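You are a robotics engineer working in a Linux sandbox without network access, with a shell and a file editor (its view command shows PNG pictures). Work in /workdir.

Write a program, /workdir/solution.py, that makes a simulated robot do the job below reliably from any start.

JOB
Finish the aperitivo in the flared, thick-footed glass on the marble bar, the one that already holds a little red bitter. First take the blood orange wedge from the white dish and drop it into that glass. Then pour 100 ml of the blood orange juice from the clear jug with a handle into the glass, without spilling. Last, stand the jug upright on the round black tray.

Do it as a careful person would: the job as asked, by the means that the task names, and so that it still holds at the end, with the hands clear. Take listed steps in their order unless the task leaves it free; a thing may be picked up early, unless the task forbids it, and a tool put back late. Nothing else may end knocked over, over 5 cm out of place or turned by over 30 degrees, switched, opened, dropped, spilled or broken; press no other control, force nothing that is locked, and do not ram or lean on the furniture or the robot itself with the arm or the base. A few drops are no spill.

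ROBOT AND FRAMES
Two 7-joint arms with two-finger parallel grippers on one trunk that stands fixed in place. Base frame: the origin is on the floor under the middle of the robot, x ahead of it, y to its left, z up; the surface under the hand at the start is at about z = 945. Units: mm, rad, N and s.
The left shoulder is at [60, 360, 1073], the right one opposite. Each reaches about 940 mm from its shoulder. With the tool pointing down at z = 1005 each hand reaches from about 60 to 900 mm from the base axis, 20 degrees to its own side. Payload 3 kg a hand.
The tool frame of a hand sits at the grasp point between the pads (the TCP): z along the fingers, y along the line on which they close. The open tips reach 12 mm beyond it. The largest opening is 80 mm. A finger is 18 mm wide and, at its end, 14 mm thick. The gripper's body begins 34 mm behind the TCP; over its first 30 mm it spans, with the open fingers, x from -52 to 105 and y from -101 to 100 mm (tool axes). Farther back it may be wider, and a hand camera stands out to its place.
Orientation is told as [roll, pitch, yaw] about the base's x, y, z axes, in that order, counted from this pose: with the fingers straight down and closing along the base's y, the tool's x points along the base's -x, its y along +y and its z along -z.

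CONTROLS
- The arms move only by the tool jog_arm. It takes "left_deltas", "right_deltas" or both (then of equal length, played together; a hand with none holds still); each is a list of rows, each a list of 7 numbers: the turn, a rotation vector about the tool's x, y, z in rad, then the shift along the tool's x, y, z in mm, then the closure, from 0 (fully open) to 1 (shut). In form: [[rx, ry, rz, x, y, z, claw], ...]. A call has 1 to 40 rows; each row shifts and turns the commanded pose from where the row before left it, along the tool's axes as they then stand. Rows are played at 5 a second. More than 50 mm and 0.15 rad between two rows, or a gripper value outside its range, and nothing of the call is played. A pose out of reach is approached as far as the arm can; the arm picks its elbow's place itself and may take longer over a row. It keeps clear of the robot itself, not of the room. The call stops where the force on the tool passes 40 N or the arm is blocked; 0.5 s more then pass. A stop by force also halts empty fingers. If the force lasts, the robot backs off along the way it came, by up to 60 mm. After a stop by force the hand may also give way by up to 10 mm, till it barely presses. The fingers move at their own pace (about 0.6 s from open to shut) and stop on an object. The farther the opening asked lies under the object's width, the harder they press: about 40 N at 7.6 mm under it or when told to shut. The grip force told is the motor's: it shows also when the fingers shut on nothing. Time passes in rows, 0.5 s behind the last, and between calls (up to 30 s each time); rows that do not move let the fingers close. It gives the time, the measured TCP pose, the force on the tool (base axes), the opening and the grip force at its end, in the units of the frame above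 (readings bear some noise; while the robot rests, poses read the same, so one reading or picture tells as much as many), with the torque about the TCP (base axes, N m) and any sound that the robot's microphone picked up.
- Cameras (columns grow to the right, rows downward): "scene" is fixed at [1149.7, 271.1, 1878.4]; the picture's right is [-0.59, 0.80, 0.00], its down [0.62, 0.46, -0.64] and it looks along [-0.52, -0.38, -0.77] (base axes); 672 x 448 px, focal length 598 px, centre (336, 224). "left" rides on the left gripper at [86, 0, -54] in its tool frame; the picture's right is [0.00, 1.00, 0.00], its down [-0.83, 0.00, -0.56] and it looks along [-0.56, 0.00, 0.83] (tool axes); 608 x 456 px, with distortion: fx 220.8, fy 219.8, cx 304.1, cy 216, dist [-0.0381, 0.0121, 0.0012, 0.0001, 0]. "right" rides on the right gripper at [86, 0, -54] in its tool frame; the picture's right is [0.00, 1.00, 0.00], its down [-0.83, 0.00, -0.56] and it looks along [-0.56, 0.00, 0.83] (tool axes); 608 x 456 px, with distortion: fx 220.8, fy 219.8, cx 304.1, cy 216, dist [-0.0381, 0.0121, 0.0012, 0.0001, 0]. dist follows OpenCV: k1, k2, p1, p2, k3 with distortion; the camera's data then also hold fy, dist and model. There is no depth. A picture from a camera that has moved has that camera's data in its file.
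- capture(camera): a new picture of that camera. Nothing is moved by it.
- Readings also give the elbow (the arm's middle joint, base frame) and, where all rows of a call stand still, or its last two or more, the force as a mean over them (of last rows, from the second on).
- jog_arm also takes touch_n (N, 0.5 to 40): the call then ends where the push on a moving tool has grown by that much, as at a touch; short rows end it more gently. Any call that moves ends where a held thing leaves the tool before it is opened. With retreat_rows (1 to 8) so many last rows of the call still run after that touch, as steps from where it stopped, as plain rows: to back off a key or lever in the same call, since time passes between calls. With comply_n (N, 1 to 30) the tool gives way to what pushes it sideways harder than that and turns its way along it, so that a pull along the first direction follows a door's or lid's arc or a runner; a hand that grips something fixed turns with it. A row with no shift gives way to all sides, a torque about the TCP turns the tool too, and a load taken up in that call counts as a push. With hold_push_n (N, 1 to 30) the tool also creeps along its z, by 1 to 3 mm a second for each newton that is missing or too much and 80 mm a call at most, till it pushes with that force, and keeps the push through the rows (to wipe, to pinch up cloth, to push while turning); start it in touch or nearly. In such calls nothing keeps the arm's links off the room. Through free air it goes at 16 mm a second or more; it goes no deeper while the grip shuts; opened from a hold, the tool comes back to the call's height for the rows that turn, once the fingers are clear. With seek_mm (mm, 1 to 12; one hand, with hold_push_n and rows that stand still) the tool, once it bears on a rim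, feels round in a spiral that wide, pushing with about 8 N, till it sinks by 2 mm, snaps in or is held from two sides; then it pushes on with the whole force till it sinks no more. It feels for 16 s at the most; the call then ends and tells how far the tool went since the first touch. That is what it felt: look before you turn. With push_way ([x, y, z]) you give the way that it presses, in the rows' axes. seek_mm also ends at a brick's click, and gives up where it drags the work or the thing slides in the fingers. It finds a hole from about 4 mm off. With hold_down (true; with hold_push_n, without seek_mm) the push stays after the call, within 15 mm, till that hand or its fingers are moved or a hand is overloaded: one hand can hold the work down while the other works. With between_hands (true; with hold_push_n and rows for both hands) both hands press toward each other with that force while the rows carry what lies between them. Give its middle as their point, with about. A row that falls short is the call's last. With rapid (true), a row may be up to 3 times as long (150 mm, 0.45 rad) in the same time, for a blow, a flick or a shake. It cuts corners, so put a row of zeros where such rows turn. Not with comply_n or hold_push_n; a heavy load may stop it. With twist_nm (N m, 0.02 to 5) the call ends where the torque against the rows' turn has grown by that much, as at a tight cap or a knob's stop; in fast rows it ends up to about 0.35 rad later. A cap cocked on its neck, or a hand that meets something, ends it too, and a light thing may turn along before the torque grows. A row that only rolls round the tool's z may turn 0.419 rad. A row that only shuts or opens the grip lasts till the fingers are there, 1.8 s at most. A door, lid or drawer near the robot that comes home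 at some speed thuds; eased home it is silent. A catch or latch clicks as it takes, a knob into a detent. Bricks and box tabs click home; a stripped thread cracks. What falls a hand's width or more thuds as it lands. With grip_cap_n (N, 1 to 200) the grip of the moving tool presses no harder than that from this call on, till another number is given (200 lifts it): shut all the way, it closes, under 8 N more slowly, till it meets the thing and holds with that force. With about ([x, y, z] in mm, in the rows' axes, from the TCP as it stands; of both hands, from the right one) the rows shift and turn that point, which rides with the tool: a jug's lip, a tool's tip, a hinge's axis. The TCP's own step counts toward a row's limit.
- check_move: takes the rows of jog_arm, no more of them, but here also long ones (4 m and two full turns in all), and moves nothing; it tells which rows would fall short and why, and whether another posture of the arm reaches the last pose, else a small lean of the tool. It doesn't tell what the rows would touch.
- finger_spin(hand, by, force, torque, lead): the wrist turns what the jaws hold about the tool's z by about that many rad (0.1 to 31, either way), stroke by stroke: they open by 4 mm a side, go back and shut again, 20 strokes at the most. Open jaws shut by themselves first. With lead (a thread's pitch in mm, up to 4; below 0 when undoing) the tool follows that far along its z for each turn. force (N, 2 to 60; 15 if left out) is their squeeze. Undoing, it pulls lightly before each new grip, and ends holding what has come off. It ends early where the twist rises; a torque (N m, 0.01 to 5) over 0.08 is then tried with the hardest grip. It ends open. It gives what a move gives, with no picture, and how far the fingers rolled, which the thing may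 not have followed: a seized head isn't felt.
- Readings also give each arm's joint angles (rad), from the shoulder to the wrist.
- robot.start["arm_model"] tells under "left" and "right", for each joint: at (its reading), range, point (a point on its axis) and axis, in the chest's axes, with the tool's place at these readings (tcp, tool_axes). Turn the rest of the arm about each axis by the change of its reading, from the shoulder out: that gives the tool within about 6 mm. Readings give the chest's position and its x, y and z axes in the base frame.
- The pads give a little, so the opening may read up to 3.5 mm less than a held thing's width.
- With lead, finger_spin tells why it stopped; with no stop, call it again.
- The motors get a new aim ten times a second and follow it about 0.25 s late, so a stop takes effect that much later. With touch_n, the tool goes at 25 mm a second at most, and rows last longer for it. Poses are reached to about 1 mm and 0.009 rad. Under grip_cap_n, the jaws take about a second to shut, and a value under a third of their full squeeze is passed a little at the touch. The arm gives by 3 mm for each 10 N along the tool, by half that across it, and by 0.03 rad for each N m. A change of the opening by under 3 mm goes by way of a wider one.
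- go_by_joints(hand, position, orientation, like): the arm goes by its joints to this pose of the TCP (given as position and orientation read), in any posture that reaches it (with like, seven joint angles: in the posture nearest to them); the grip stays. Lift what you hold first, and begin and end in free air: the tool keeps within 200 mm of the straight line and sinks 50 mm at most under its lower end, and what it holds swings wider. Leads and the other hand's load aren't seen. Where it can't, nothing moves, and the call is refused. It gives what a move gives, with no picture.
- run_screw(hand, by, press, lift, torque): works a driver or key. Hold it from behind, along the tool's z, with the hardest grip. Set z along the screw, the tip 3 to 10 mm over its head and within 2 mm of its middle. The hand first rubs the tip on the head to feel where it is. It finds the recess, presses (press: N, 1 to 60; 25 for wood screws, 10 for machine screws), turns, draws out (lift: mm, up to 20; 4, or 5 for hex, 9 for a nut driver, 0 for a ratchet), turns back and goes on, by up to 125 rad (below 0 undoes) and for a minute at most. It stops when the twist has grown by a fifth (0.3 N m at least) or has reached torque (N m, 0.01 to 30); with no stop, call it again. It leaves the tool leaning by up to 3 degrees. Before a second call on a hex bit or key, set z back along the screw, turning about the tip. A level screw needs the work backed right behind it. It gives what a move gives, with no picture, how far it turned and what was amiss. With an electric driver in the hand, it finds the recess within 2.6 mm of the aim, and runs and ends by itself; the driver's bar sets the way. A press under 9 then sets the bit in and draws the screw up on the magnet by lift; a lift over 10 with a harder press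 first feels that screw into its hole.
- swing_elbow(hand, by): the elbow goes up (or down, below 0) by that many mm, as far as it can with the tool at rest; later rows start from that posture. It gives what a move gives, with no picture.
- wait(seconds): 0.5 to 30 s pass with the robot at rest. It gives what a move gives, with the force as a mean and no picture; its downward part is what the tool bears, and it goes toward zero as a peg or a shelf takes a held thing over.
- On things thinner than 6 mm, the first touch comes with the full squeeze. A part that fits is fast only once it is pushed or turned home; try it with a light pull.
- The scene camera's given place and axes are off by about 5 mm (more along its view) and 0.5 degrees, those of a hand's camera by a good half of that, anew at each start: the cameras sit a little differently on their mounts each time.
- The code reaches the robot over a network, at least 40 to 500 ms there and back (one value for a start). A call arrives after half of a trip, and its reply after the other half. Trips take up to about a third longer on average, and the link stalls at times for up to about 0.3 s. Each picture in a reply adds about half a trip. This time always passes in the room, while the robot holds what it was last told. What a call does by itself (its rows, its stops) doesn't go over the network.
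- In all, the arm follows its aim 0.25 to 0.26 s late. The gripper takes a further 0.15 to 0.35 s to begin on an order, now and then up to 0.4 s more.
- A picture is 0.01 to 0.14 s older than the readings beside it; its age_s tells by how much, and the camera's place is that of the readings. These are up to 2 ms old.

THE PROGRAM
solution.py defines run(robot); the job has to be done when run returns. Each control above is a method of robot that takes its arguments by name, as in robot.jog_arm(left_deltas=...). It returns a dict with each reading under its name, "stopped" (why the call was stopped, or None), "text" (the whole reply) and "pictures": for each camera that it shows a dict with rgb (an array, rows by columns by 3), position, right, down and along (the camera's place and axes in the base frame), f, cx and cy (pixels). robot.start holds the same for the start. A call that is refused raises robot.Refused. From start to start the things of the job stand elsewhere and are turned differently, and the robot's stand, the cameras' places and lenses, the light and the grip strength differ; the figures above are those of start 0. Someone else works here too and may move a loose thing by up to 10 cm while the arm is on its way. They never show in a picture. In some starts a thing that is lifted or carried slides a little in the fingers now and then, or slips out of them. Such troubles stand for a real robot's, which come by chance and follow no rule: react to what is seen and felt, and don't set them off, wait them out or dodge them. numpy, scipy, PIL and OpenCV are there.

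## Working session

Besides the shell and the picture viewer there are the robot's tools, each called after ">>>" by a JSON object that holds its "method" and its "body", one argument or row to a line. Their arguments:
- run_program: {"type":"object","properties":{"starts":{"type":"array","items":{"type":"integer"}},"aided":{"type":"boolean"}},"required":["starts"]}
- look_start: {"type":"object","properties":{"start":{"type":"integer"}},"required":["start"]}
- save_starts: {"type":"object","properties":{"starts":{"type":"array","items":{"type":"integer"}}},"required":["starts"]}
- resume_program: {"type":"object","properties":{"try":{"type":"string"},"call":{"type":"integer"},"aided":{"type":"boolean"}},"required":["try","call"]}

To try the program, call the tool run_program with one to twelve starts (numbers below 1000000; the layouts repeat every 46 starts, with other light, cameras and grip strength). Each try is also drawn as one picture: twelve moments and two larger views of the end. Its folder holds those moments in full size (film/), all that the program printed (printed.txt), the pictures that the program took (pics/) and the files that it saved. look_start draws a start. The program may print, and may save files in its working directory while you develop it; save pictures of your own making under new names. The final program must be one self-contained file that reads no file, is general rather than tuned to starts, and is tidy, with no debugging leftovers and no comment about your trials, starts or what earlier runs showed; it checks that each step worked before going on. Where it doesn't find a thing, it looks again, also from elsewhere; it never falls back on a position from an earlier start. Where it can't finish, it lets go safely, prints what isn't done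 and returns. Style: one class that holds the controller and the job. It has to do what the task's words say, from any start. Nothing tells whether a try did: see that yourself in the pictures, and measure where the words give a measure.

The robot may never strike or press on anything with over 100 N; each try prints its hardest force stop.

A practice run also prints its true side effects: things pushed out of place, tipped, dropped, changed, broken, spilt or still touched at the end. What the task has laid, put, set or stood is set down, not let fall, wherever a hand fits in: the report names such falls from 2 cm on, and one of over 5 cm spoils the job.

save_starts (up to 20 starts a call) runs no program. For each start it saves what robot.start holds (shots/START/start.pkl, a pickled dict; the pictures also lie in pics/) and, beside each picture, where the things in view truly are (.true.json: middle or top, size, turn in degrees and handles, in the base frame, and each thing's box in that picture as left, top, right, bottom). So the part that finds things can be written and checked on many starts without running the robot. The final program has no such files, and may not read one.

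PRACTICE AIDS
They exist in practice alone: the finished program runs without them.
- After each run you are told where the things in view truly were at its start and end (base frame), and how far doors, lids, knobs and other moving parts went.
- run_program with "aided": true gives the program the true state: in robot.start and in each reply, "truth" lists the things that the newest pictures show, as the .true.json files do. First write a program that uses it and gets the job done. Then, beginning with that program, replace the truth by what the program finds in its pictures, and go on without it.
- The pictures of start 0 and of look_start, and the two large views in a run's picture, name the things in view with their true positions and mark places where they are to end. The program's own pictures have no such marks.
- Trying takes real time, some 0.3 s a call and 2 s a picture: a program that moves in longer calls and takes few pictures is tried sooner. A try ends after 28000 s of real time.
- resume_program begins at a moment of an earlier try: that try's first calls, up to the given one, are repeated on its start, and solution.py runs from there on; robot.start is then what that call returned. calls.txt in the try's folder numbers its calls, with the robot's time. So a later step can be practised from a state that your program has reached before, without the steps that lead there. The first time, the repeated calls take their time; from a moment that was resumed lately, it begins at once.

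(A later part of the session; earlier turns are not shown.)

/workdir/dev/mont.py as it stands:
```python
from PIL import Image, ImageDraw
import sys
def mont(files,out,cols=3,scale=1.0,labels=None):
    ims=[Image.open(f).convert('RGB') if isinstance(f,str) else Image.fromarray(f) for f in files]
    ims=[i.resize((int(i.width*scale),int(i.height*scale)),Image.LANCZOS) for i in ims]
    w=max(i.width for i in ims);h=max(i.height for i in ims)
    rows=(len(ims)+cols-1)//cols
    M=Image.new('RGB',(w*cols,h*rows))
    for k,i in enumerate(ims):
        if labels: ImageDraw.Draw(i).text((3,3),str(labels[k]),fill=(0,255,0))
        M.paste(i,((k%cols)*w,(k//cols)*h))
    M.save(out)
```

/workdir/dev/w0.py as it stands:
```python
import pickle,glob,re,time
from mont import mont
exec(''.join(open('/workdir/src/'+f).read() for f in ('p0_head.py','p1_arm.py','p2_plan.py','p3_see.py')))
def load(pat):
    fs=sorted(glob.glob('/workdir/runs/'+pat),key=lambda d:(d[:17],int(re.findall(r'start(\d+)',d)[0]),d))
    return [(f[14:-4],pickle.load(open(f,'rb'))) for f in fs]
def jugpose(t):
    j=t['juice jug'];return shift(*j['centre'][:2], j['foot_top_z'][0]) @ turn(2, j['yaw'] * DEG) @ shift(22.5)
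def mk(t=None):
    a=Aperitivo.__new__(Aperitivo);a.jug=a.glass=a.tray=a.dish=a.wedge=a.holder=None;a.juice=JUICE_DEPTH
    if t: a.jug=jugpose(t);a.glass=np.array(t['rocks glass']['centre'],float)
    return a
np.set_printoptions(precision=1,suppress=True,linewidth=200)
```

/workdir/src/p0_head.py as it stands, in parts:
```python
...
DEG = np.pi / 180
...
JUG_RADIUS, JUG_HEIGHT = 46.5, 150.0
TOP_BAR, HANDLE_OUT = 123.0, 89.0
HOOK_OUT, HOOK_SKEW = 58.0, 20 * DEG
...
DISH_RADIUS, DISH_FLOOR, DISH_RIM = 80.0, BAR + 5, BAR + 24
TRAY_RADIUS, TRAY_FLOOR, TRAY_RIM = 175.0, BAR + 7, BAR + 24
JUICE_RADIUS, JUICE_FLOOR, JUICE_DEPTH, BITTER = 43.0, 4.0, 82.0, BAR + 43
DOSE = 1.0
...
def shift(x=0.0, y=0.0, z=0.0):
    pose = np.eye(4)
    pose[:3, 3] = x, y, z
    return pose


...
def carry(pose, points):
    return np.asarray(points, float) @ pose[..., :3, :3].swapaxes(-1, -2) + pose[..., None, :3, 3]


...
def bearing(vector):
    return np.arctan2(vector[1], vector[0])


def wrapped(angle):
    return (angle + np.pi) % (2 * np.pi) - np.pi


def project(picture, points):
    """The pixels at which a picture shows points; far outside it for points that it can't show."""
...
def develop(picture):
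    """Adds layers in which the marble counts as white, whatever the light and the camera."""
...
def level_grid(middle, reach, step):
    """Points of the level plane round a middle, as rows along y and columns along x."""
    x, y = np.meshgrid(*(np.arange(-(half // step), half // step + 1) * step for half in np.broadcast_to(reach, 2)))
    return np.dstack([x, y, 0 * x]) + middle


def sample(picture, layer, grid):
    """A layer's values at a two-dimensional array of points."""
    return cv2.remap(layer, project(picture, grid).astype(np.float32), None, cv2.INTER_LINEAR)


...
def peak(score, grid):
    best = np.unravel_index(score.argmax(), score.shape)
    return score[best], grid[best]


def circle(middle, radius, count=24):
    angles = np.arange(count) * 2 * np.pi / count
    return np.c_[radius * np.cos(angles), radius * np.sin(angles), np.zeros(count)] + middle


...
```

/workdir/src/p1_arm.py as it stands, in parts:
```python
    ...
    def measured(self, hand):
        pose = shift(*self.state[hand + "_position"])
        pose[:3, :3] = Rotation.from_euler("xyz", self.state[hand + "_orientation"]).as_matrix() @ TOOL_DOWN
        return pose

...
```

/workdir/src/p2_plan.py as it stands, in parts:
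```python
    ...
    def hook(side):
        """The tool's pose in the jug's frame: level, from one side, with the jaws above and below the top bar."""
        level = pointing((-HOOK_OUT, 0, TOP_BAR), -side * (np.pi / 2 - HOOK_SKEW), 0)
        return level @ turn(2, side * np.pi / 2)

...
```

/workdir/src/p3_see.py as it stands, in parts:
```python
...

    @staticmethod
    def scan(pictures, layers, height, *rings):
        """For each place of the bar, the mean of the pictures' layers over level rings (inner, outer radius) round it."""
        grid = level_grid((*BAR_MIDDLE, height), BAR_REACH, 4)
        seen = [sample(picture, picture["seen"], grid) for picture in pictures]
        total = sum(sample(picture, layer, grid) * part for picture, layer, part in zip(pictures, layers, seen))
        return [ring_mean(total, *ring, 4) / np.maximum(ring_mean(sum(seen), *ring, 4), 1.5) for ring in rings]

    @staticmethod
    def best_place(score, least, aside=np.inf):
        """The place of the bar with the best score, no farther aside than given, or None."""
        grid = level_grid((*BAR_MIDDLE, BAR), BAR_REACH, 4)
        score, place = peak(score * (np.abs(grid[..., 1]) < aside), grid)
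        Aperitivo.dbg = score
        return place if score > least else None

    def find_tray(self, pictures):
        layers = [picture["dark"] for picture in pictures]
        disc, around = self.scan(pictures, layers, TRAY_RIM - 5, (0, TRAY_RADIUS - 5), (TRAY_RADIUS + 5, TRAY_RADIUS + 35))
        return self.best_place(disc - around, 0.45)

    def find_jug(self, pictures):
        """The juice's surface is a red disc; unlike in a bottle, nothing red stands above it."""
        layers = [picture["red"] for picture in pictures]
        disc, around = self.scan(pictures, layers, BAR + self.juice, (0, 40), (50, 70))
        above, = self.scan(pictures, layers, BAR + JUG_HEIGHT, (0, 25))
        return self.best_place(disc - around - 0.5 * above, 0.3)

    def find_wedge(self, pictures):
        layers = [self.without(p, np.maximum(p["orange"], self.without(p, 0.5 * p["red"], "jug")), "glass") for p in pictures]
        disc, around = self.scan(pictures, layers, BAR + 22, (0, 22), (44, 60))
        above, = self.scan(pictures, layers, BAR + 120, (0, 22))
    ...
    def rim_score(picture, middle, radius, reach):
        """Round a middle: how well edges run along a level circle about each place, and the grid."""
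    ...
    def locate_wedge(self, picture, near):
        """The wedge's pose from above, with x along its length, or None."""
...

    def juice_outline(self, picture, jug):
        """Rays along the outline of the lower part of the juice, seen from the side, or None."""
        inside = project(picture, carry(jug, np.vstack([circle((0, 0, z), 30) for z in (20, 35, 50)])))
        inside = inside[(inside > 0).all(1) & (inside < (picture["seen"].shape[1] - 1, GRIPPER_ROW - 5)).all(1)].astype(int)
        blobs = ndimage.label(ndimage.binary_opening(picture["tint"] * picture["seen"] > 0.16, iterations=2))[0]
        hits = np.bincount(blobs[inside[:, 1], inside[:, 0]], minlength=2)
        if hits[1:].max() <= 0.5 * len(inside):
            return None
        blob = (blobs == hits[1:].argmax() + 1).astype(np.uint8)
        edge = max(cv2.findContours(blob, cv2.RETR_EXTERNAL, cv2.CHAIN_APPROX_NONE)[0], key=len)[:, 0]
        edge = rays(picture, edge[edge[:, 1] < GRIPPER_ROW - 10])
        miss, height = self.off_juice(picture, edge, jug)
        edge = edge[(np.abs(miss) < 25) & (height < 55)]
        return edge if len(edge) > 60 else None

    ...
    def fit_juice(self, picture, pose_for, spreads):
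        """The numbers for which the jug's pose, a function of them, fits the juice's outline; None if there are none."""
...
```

```bash
cd /workdir/dev; cat > w4.py <<'E'
from w0 import *
rng=np.random.default_rng(0)
E=[]
for n,d in load('019*/c*wedge.pkl')+load('018*/c*wedge.pkl'):
    a=mk(d['truth']);w=d['truth']['blood orange wedge'];p=develop(d['pic']);c=np.array(w['centre'],float)
    P=a.locate_wedge(p,c+(*rng.uniform(-30,30,2),0))
    if P is None: print(n,None);continue
    s,D=peak(*a.rim_score(p,(*c[:2],DISH_RIM),DISH_RADIUS,60))
    if '019' in n: print(n[4:],(P[:3,3]-c)[:2],round(wrapped(2*(bearing(P[:2,0])-w['yaw']*DEG))/2/DEG,1),np.array(a.dbg[0]),'cam',p['position']-c,'dish %.2f'%s,(D-c)[:2])
print('held')
for s in (0,1,2,3,4,5,6,8,9,10,11):
    D=[x for x in load(f'019_start{s}/c*.pkl') if x[1]['holder'] and x[1]['holder'] in x[0]]
    a=mk();out=[];off=None
    for n,d in D:
        a.state=d['state'];tool=a.measured(d['holder']);p=develop(d['pic']);J=tool@np.linalg.inv(d['hold'])@shift(-2)
        piv=shift(-HOOK_OUT,0,TOP_BAR)
        if off is None:
            off=a.fit_juice(p,lambda v:J@shift(*v),np.array([4.,4,4]));out.append(f'off {off} {a.dbg[1]:.2f}');continue
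        def pose(v):
            R=np.eye(4);R[:3,:3]=Rotation.from_rotvec(v[:3]).as_matrix();return J@shift(*off)@piv@shift(v[3])@R@np.linalg.inv(piv)
        v=a.fit_juice(p,pose,np.array([.05,.1,.1,3]))
        if v is None: out.append('None');continue
        P=pose(v);t=d['truth']['juice jug'];t0=np.degrees(np.arccos(min(1,J[2,2])))
        out.append('%s tilt %.1f/%.1f yaw %.0f/%.0f'%(np.r_[v[:3]/DEG,v[3]],np.degrees(np.arccos(P[2,2]))-t0,t['tilt']-t0,wrapped(bearing(P[:2,0])-bearing(J[:2,0]))/DEG,wrapped(t['yaw']*DEG-bearing(J[:2,0]))/DEG))
    print(s,' | '.join(out[:3]+out[4:]))
E
python w4.py
```

```text
start0/c03_left_wedge [0.7 7.2] 2.9 [26.  69.1] cam [  2.7  86.6 153.6] dish 0.84 [-16.   4.]
start0/c04_left_wedge [1.7 6.2] 1.6 [24.8 75.2] cam [ 1.4 86.2 87.2] dish 0.57 [-16.   2.]
start1/c03_left_wedge [-0.8  5.8] 3.3 [26.  67.2] cam [ -0.6  86.3 152.3] dish 0.62 [-17.   3.]
start1/c04_left_wedge [0.3 6.7] 2.3 [24.  72.2] cam [-1.1 86.3 87.1] dish 0.40 [-14.  -3.]
start2/c03_left_wedge [1.5 0.2] 3.3 [26.9 71.2] cam [ -0.7  87.2 152.2] dish 0.84 [-15.  -5.]
start2/c04_left_wedge [ 2.2 -2.1] 1.5 [25.6 80.3] cam [ 1.4 87.5 86.9] dish 0.51 [-16.  -5.]
start3/c03_left_wedge [2.5 4.3] 3.9 [24.5 65.2] cam [ -0.1  85.3 151.7] dish 0.52 [-9. -1.]
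start3/c04_left_wedge [3.1 6. ] 3.2 [23.1 69.4] cam [ 0.7 85.9 86.9] dish 0.39 [-8. -3.]
start4/c03_left_wedge [1.6 6.4] 4.6 [25.  66.3] cam [ -1.4  86.3 149.6] dish 0.69 [-15.   1.]
start4/c04_left_wedge [2.5 6. ] 3.5 [24.4 73.3] cam [-1.1 85.6 85.9] dish 0.47 [-15.   0.]
start5/c03_left_wedge [-1.9  5.5] 2.7 [26.1 69.2] cam [  1.   86.8 150.9] dish 0.81 [-19.   1.]
start5/c04_left_wedge [-1.3  2.4] 0.3 [26.2 78.1] cam [ 3.2 86.4 85.6] dish 0.60 [-20.  -2.]
start6/c03_left_wedge [0.4 3.5] 3.1 [26.  68.2] cam [  0.4  87.8 150.8] dish 0.82 [-16.   0.]
start6/c04_left_wedge [1.1 3.1] 1.4 [25.  77.1] cam [ 0.9 87.4 85.5] dish 0.60 [-16.  -1.]
start8/c03_left_wedge [1.5 0.6] 3.8 [25.  67.4] cam [  0.3  85.6 153.1] dish 0.57 [-15.  -3.]
start8/c04_left_wedge [2.3 0.3] 2.1 [24.2 74.2] cam [ 1.5 84.5 85.3] dish 0.40 [-13.  -8.]
start9/c03_left_wedge [2.2 7.2] 2.7 [26.3 69.1] cam [  1.   87.5 151.3] dish 0.79 [-14.   4.]
start9/c04_left_wedge [2.8 6.3] 2.3 [24.9 76.2] cam [ 0.6 85.9 87. ] dish 0.53 [-15.   2.]
start10/c03_left_wedge [1.  4.8] 3.9 [27.2 71.3] cam [  0.8  85.2 153.2] dish 0.62 [-17.  -1.]
start10/c04_left_wedge [ 1.5 -1.5] 1.8 [27.4 86.2] cam [ 1.2 87.9 84.7] dish 0.41 [-26.  -4.]
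start11/c03_left_wedge [-2.6  3.6] 2.6 [26.3 67.2] cam [  0.7  86.2 150.2] dish 0.62 [-20.   0.]
start11/c04_left_wedge [-1.9  3.3] 0.7 [24.3 73.2] cam [ 1.  85.7 85.7] dish 0.44 [-18.  -2.]
held
0 off [ 38.5 -19.9 -47.5] 0.57 | [ 1.   2.9 -1.7  3.4] tilt 3.1/1.5 yaw -2/-0 | None | [  0.   -4.2  -0.7 -12.3] tilt 3.7/1.7 yaw -1/-0
1 off [-1.9 -4.9  1.3] 0.49 | [-3.5  7.2  9.1 13.4] tilt 7.8/2.1 yaw 9/0 | [-1.7  3.6  7.   6.4] tilt 3.5/0.8 yaw 8/-4 | [0.5 0.6 1.6 0. ] tilt 0.7/1.6 yaw 2/-6
2 off [ 0.  -5.9 -2.4] 0.33 | [-0.2  1.1 -0.1 -3.7] tilt 1.1/2.9 yaw -0/-0 | [-0.3  0.7 -0.3 -0.7] tilt 0.7/1.6 yaw -0/-0 | None
3 off [ 1.7  2.  -5.2] 0.62 | [-3.2  4.1  5.8  4.4] tilt 4.9/2.2 yaw 6/0 | [-2.2  1.4  4.9 -0.3] tilt 1.4/1.6 yaw 5/0 | [ 1.1 -2.3 -0.8 -9.9] tilt 1.7/1.5 yaw -1/-1
4 off [-0.6  0.9 -8.2] 0.27 | [ 0.9  3.  -1.6  3.1] tilt 3.1/2.2 yaw -2/-0 | [ 1.2  2.7 -0.3  3.9] tilt 2.7/1.8 yaw -0/0 | [-3.8 -0.   2.1  0. ] tilt 3.3/3.3 yaw 2/5
5 off [-120.1    0.   119. ] 0.00 | None | None | None
6 off [-120.5   -0.   119. ] 0.00 | None | None | None
8 off [ 1.   1.3 -1.4] 0.25 | [-2.4  5.6  5.4  7.5] tilt 5.9/3.5 yaw 5/0 | [-2.8  4.3  5.4  4. ] tilt 4.2/2.9 yaw 6/0 | [-1.8  1.2  4.6 -1.2] tilt 1.6/2.3 yaw 5/-2
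9 off [-1.  -2.2 -5.4] 0.37 | [-1.7  3.3  3.6  1.6] tilt 3.7/2.5 yaw 4/-0 | [ 0.2  1.5  0.5 -0.7] tilt 1.5/3.1 yaw 1/0 | [-0.9  2.4  3.3 -0.3] tilt 2.5/2.7 yaw 3/-0
10 off [-11.4   9.2   0.6] 0.36 | [ 1.   4.2 -1.6  5.3] tilt 4.3/2.7 yaw -2/0 | [ 3.5  7.5 -5.7 13.2] tilt 7.5/1.9 yaw -6/-0 | [ 2.3  6.9 -5.  12. ] tilt 7.2/2.2 yaw -5/0
11 off [ 4.4 -2.2 -3.2] 0.28 | [ 1.1  1.7 -2.4  2. ] tilt 2.0/1.3 yaw -2/-0 | [ 0.7  1.  -2.1  0.2] tilt 1.0/1.9 yaw -2/-1 | [-0.7  0.1  0.1 -1. ] tilt 0.6/0.8 yaw 0/2
```

```bash
cd /workdir/dev; cat > w5.py <<'E'
from w0 import *
ims=[];labs=[]
for s in (0,1,5,6,10):
    D=[x for x in load(f'019_start{s}/c*.pkl') if x[1]['holder'] and x[1]['holder'] in x[0]]
    a=mk()
    for n,d in [D[0],D[2],D[4]]:
        a.state=d['state'];tool=a.measured(d['holder']);p=develop(d['pic']);J=tool@np.linalg.inv(d['hold'])@shift(-2)
        im=cv2.cvtColor(np.clip(60+p['tint']*400,0,255).astype('u1'),cv2.COLOR_GRAY2RGB)
        for z in (4,55):
            for u,v in project(p,carry(J,circle((0,0,z),43,90))).astype(int): cv2.circle(im,(int(u),int(v)),0,(0,255,0))
        e=a.juice_outline(p,J)
        if e is not None:
            for u,v in np.round(project(p,p['position']+100*e)).astype(int): im[v,u]=(255,0,0)
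        ims.append(im[220:420]);labs.append(n)
mont(ims,'a.png',3,.85,labs)
E
python w5.py
```

```text
(no output)
```

View /workdir/dev/a.png

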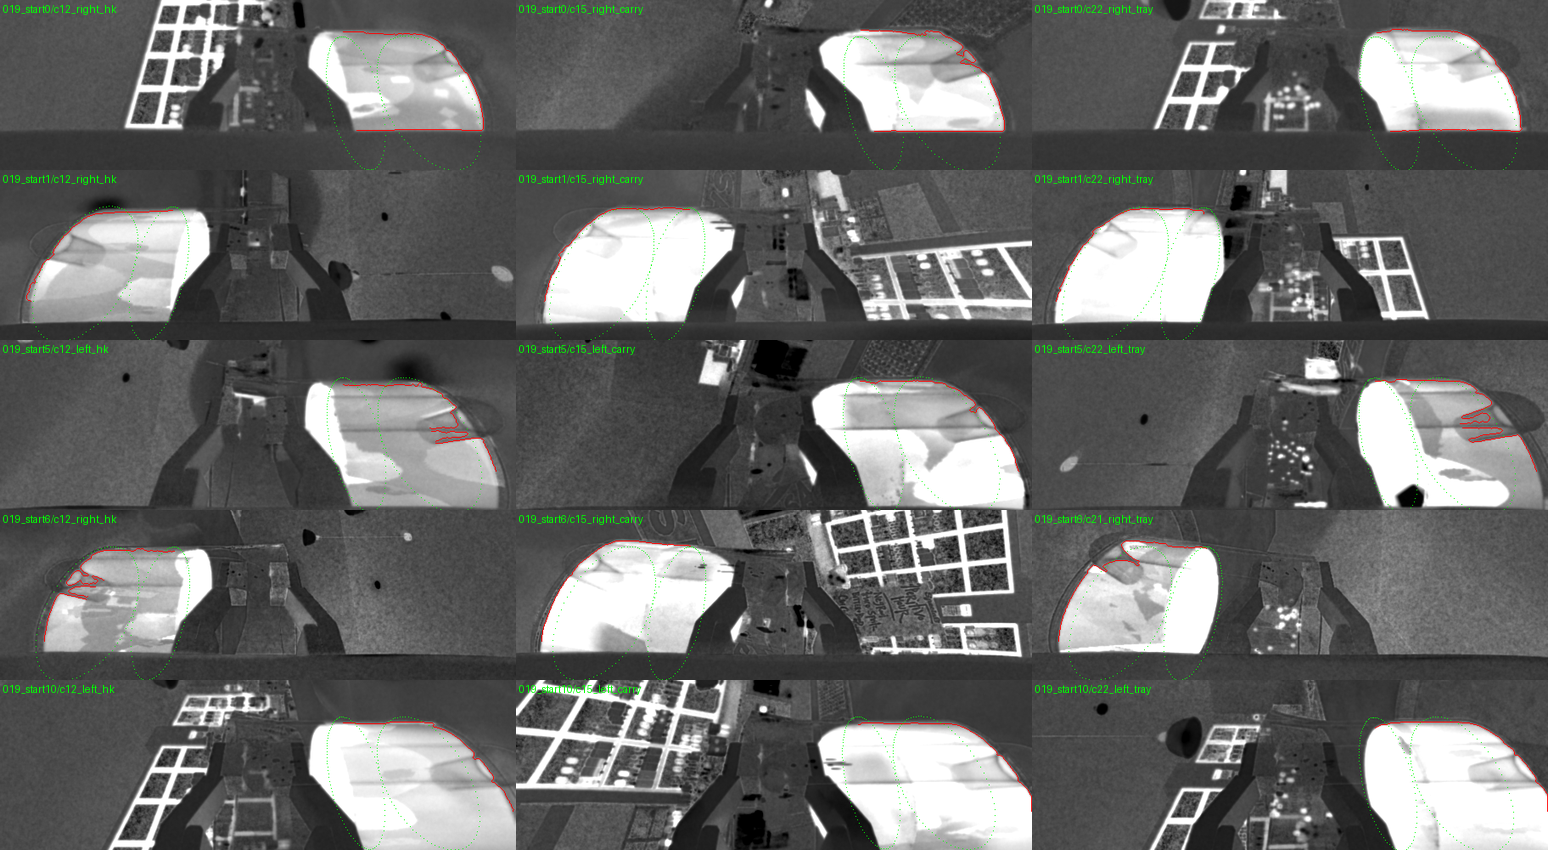

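```bash
cd /workdir; python - <<'E'
s=open('src/p3_see.py').read()
a=s.index('    def juice_outline')
s=s[:a]+'''    @staticmethod
    def juice_fit(picture, jugs):
        """For each of some nearby jug poses: the contrast along the juice's sides and bottom edge, seen from aside."""
        eye = carry(np.linalg.inv(jugs[len(jugs) // 2]), [picture["position"]])[0]
        half = np.arccos(JUICE_RADIUS / np.hypot(*eye[:2]))
        sides = np.linspace(JUICE_FLOOR + 3, 52, 24)
        angles = bearing(eye) + half * np.r_[np.linspace(-1, 1, 60), np.repeat([-1, 1], len(sides))]
        heights = np.r_[np.full(60, JUICE_FLOOR), sides, sides]
        inside, outside = (sample(picture, picture["tint"], carry(jugs, np.c_[
            (JUICE_RADIUS + off) * np.cos(angles), (JUICE_RADIUS + off) * np.sin(angles),
            heights - off * (heights == JUICE_FLOOR)])) for off in (-1.2, 1.2))
        return np.clip(inside - outside, -0.1, 0.25).mean(1)

    def fit_jug(self, picture, jug, spreads, rounds=4):
        """(contrast, pose) that best fits the juice's outline, near a pose of the jug.

        The spreads tell how far it may have shifted along its x, y, z and turned about those axes at the hook."""
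        spreads, best = np.array(spreads, float), np.zeros(6)
        pivot = shift(-HOOK_OUT, 0, TOP_BAR)
        for scale in 0.4 ** np.arange(rounds):
            steps = [np.linspace(-2.5, 2.5, 15) * spread * scale if spread else [0] for spread in spreads]
            tries = best + np.array(list(itertools.product(*steps)))
            moves = np.tile(np.eye(4), (len(tries), 1, 1))
            moves[:, :3, :3], moves[:, :3, 3] = Rotation.from_rotvec(tries[:, 3:]).as_matrix(), tries[:, :3]
            jugs = jug @ pivot @ moves @ np.linalg.inv(pivot)
            contrast = self.juice_fit(picture, jugs)
            k = (contrast * (1 - 0.02 * ((tries / np.maximum(spreads, 1e-9)) ** 2).sum(1))).argmax()
            best = tries[k]
        self.dbg = best
        return contrast[k], jugs[k]
'''
open('src/p3_see.py','w').write(s)
E
cd dev; cat > w6.py <<'E'
from w0 import *
import w0,sys
for R,F in ((43,4),(44,4),(44,2),(45,3),(45,6)):
  w0.JUICE_RADIUS,w0.JUICE_FLOOR=R,F;E=[]
  for s in (0,1,2,3,4,5,6,8,9,10,11):
    D=load(f'019_start{s}/c*.pkl');k=[i for i,x in enumerate(D) if x[0].endswith('_in')][0]
    for n,d in (D[k-1],D[k+1]):
        a=mk();c,P=a.fit_jug(develop(d['pic']),jugpose(d['truth']),[4,4,3,0,0,0],3);E.append([c*100,*a.dbg[:3]])
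  E=np.array(E);print(R,F,'before',E[::2].mean(0),E[::2].std(0),'hk',E[1::2].mean(0),E[1::2].std(0))
E
time python w6.py
```

```text
43 4 before [15.8  1.1  0.7  1.8] [1.1 2.3 2.6 1.7] hk [13.5  3.4  0.9 -0.2] [2.7 3.5 3.3 2.4]
44 4 before [15.8  2.6  0.7  1.5] [1.2 2.5 3.1 1.6] hk [12.9  3.2  0.8  0.8] [2.8 3.6 2.9 1.5]
44 2 before [15.7  3.4  0.8  2.8] [1.2 2.4 2.8 1.7] hk [12.9  4.2  0.8  1.8] [2.7 3.  2.8 1.6]
45 3 before [15.5  5.   0.7  1.6] [1.3 2.5 3.4 1.6] hk [12.7  4.6  0.7  1.4] [2.7 3.4 2.8 2. ]
45 6 before [15.5  4.2  0.7 -0.4] [1.4 2.5 3.3 1.6] hk [12.5  3.5  0.6 -0.2] [2.5 3.2 2.8 1.9]
real	0m45.376s
user	0m30.059s
sys	0m17.208s
```

```bash
cd /workdir; sed -i 's/JUICE_DEPTH, BITTER = 43.0, 4.0/JUICE_DEPTH, BITTER = 42.0, 3.0/' src/p0_head.py; cd dev; cat > w7.py <<'E'
from w0 import *
import w0,sys
for spreads in ([0,0,0,.05,.06,.05],[0,0,0,.05,.06,0],[2,0,0,.05,.06,0]):
  E=[]
  for s in (0,1,2,3,4,5,6,8,9,10,11):
    D=[x for x in load(f'019_start{s}/c*.pkl') if x[1]['holder'] and x[1]['holder'] in x[0]]
    a=mk();out=[];off=None
    for n,d in D:
        a.state=d['state'];tool=a.measured(d['holder']);p=develop(d['pic']);J=tool@np.linalg.inv(d['hold'])@shift(-2)
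        t=d['truth']['juice jug'];t0=np.degrees(np.arccos(min(1,J[2,2])))
        if off is None:
            c,P=a.fit_jug(p,J,[2,2,2,0,0,0],3);off=np.linalg.inv(J)@P;out.append(f'{a.dbg[:3]} {t["tilt"]-t0:.1f}');continue
        c,P=a.fit_jug(p,J@off,spreads);P=P@np.linalg.inv(off)
        e=[np.degrees(np.arccos(P[2,2]))-t0,t['tilt']-t0,wrapped(bearing(P[:2,0])-bearing(J[:2,0]))/DEG,wrapped(t['yaw']*DEG-bearing(J[:2,0]))/DEG]
        E.append([e[0]-e[1],e[2]-e[3],*(carry(P,[[-22.5,0,75]])[0]-t['centre'])])
        out.append('%.2f %s t %.1f/%.1f y %.0f/%.0f'%(c,a.dbg[3:]/DEG,*e))
    if spreads[5]: print(s,' | '.join(out[:3]+out[4:]))
  print(spreads,np.mean(E,0),np.std(E,0))
E
time python w7.py
```

```text
0 [-3.4 -4.2 -1.5] -0.9 | 0.10 [-0.5  1.   0. ] t 1.1/1.5 y 0/-0 | 0.13 [-1.2  0.2  1.6] t 0.3/2.1 y 2/-1 | 0.12 [-0.8  0.7  1.6] t 0.8/1.7 y 2/-0
1 [ 0.3 -0.8 -0.2] -0.5 | 0.13 [ 0.8  1.8 -1. ] t 1.9/2.1 y -1/0 | 0.13 [1.  0.9 0.2] t 0.9/0.8 y 0/-4 | 0.16 [ 0.6  0.4 -0.7] t 0.6/1.6 y -1/-6
2 [-0.3 -3.6 -2.7] -0.4 | 0.17 [-0.5  2.1  1.8] t 2.1/2.9 y 2/-0 | 0.19 [0.1 0.7 0.4] t 0.7/1.6 y 0/-0 | 0.15 [0.1 1.5 1.2] t 1.4/2.5 y 1/-0
3 [-2.   3.1 -1.4] -0.5 | 0.11 [ 0.3  2.3 -0.8] t 2.3/2.2 y -1/0 | 0.12 [0.6 1.1 0.1] t 1.2/1.6 y 0/0 | 0.13 [-0.3  1.7  0.9] t 1.7/1.5 y 1/-1
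4 [-4.7  0.7 -3.8] -0.5 | 0.14 [-0.6  1.7  1.2] t 1.8/2.2 y 1/-0 | 0.14 [-0.1  1.   2.4] t 1.0/1.8 y 3/0 | 0.18 [ 0.  -0.3 -5.3] t -0.3/3.3 y -5/5
5 [ 1.6 -0.7 -3.7] -0.3 | 0.13 [ 0.1  2.3 -1. ] t 2.3/2.3 y -1/1 | 0.15 [0.7 2.2 2.3] t 2.2/2.1 y 3/1 | 0.12 [-1.2 -0.8  2. ] t 0.6/1.5 y 2/1
6 [1.4 0.6 1.2] -0.6 | 0.11 [-0.3  3.   1.2] t 3.0/3.4 y 1/-0 | 0.16 [ 1.9  3.5 -1.2] t 3.5/5.8 y -1/-4 | 0.11 [ 1.3  4.4 -1.2] t 4.3/7.9 y -1/-7
8 [-0.7  1.8  0. ] -0.7 | 0.12 [ 0.7  2.  -0.4] t 2.2/3.5 y -0/0 | 0.12 [ 0.   2.7 -0.4] t 2.7/2.9 y -0/0 | 0.12 [0.4 1.4 0.7] t 1.5/2.3 y 1/-2
9 [-3.5 -1.7 -3. ] -0.7 | 0.13 [ 0.4  2.7 -0.2] t 2.7/2.5 y -0/-0 | 0.17 [ 1.3  1.8 -1.4] t 1.8/3.1 y -2/0 | 0.16 [0.  2.5 1.6] t 2.5/2.7 y 2/-0
10 [-5.7  5.1 -5.1] -0.6 | 0.16 [-0.7  1.8  1.7] t 1.9/2.7 y 2/0 | 0.17 [1.3 1.3 0.1] t 1.4/1.9 y 0/-0 | 0.20 [ 2.1  1.1 -2.3] t 2.1/2.2 y -2/0
11 [ 0.3 -1.4  0.1] -0.7 | 0.14 [-0.3  0.8  0.2] t 0.8/1.3 y 0/-0 | 0.15 [-0.9  0.   0. ] t 0.0/1.9 y 0/-1 | 0.16 [-1.9  0.2  1.2] t 1.7/0.8 y 1/2
[0, 0, 0, 0.05, 0.06, 0.05] [-0.7  0.9  1.4  0.5  7. ] [0.9 2.6 1.3 1.6 0.9]
[0, 0, 0, 0.05, 0.06, 0] [-0.7  0.6  1.5  0.5  7. ] [0.8 2.2 1.4 1.5 0.9]
[2, 0, 0, 0.05, 0.06, 0] [-0.6  0.6  1.5  0.4  6.9] [0.8 2.2 1.4 1.7 0.9]
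real	0m56.722s
user	0m39.279s
sys	0m20.480s
```

```bash
cd /workdir/dev; for d in ../runs/018* ../runs/019*; do echo "$(basename $d) $(grep -E 'dash|poured off|glass off' $d/printed.txt | sed -E 's/^[0-9]+ +//; s/ +off \[[^]]*\]//; s/ yaw (-?[0-9]+) [0-9.]+//; s/ brim.*//; s/ total [0-9.]+//' | tr '\n' '|')"; done; grep -E "gripped|lifted|carried|pinch|raised|down" ../runs/019_start{6,11}/printed.txt | cut -c1-110
cat > w8.py <<'E'
from w0 import *
rng=np.random.default_rng(0)
for n,d in load('019*/c*wd2.pkl')+load('018*/c*wd2.pkl')+load('020*/c*gtop.pkl')[:3]:
    p=develop(d['pic']);G=np.array(d['truth']['rocks glass']['centre']);g=level_grid((*G[:2],1025),45,1);m=np.hypot(*(g[...,:2]-G[:2]).T).T<42
    print(n[:12],int(sample(p,p['orange'],g)[m].sum()),int(sample(p,p['red'],g)[m].sum()),end=' | ')
print()
for s in (0,1,2,3,4,5,6,8,9,10,11):
    D=load(f'019_start{s}/c*.pkl');k=[i for i,x in enumerate(D) if x[0].endswith('_sh')];a=mk();out=[]
    if k:
      for n,d in D[k[0]-2:k[0]]:
        J=jugpose(d['truth']);p=develop(d['pic']);sc,P=peak(*a.rim_score(p,J[:3,3]+(0,0,149),JUG_RADIUS,40));out.append('pinch %.2f %s'%(sc,(P-J[:3,3])[:2]))
    k=[i for i,x in enumerate(D) if x[0].endswith('_in')][0]
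    for n,d in D[k-2:k]:
        J=jugpose(d['truth']);p=develop(d['pic']);c,P=a.fit_jug(p,J,[5,5,0,0,0,0]);out.append('fit %.2f %s'%(c,a.dbg[:2]))
        out.append('off %.2f'%max(a.fit_jug(p,shift(*o)@J,[5,5,0,0,0,0])[0] for o in ((30,0),(0,30),(-30,0),(0,-30))))
    print(s,' | '.join(out))
E
python w8.py
```

```text
018_start0 
018_start1 
018_start2 
018_start3 
018_start4 
018_start5 
019_start0 glass tilt 2.1|glass tilt 1.3|dash 0.58 10 top 62.88 run 0.51|poured tilt 0.9|dash 0.49 8 top 65.97 run 0.54|poured tilt 1.0|
019_start1 glass tilt 0.8|glass tilt 0.2|dash 0.58 10 top 62.88 run 0.48|poured tilt -0.3|dash 0.52 9 top 66.15 run 0.54|poured tilt -0.3|
019_start10 glass tilt 1.9|glass tilt 2.1|dash 0.58 10 top 62.88 run 0.54|poured tilt 1.7|dash 0.46 8 top 65.71 run 0.54|poured tilt 1.6|
019_start11 glass tilt 1.9|glass tilt 1.4|dash 0.58 10 top 62.88 run 0.58|poured tilt 1.0|dash 0.42 7 top 65.46 run 0.39|poured tilt 0.9|
019_start2 glass tilt 1.6|glass tilt 1.0|dash 0.58 10 top 62.88 run 0.49|poured tilt 0.5|dash 0.51 9 top 66.06 run 0.53|poured tilt 0.8|
019_start3 glass tilt 1.6|glass tilt 1.4|dash 0.58 10 top 62.88 run 0.54|poured tilt 0.7|dash 0.46 8 top 65.71 run 0.46|poured tilt 0.7|
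019_start4 glass tilt 1.8|glass tilt 1.6|dash 0.58 10 top 62.88 run 0.57|poured tilt 0.9|dash 0.43 7 top 65.54 run 0.43|poured tilt 0.9|
019_start5 glass tilt 2.1|glass tilt 1.2|dash 0.58 10 top 62.88 run 0.45|poured tilt -0.1|dash 0.55 10 top 66.34 run 0.64|poured tilt 0.8|
019_start6 glass tilt 5.8|glass tilt 5.3|dash 0.58 10 top 62.88 run 1.12|poured tilt 2.9|
019_start7 
019_start8 glass tilt 2.9|glass tilt 2.5|dash 0.58 10 top 62.88 run 0.89|poured tilt 2.6|dash 0.11 1 top 63.57 run 0.01|poured tilt 2.5|
019_start9 glass tilt 3.1|glass tilt 1.5|dash 0.58 10 top 62.88 run 0.66|poured tilt 0.8|dash 0.34 5 top 64.99 run 0.26|poured tilt 0.9|
../runs/019_start6/printed.txt:16 gripped None 28.2
../runs/019_start6/printed.txt:20 lifted 28.2
../runs/019_start6/printed.txt:26 carried 28.0
../runs/019_start6/printed.txt:28 carried 28.0
../runs/019_start6/printed.txt:29 carried 28.0
../runs/019_start11/printed.txt:20 gripped None 29.6
../runs/019_start11/printed.txt:24 lifted 29.6
../runs/019_start11/printed.txt:30 carried 29.1
../runs/019_start11/printed.txt:32 carried 29.1
../runs/019_start11/printed.txt:34 carried 29.1
../runs/019_start11/printed.txt:76 pinched 5.0
../runs/019_start11/printed.txt:80 raised -0.09
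../runs/019_start11/printed.txt:87 down stopped in row 5 (left hand): the force on the tool changed by as much
019_start0/c 212 2057 | 019_start1/c 240 2130 | 019_start2/c 212 2003 | 019_start3/c 268 1995 | 019_start4/c 316 2132 | 019_start5/c 338 2305 | 019_start6/c 325 2339 | 019_start8/c 303 2172 | 019_start9/c 297 2321 | 019_start10/ 341 2318 | 019_start11/ 335 2175 | 020_start12/ 2 2277 | 020_start13/ 0 2161 | 020_start14/ 5 2165 | 
0 fit 0.04 [ 10.7 -10.7] | off 0.08 | fit 0.15 [ 1.1 -4.2] | off 0.09
1 fit 0.04 [16.4  0.9] | off 0.09 | fit 0.15 [ 4.1 -0.1] | off 0.08
2 pinch 0.79 [-5. -1.] | pinch 0.68 [-6.  0.] | fit 0.05 [16.9  1. ] | off 0.10 | fit 0.17 [ 3.6 -2.7] | off 0.10
3 pinch 0.63 [-1. -1.] | pinch 0.56 [-3. -2.] | fit 0.03 [8.6 2.7] | off 0.07 | fit 0.15 [5.2 2.4] | off 0.14
4 pinch 0.82 [-3. -1.] | pinch 0.58 [ 0. -1.] | fit 0.05 [ 12.1 -11.1] | off 0.08 | fit 0.14 [-1.6  1.2] | off 0.14
5 fit 0.04 [15.6 -3.3] | off 0.11 | fit 0.14 [3.9 2.2] | off 0.06
6 fit 0.05 [12.6  0.9] | off 0.11 | fit 0.14 [9.1 2. ] | off 0.07
8 pinch 0.76 [-4. -2.] | pinch 0.58 [-5. -1.] | fit 0.04 [15.2  5.8] | off 0.08 | fit 0.15 [5.5 5.2] | off 0.15
9 pinch 0.77 [-1. -1.] | pinch 0.57 [0. 0.] | fit 0.06 [13.   5.1] | off 0.06 | fit 0.15 [-0.2  0.7] | off 0.06
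10 fit 0.05 [13.8  1.4] | off 0.06 | fit 0.15 [-4.6  4.8] | off 0.13
11 pinch 0.77 [-2.  3.] | pinch 0.53 [-4.  3.] | fit 0.04 [ 7.5 -3.9] | off 0.06 | fit 0.16 [10.6 -3. ] | off 0.16
```

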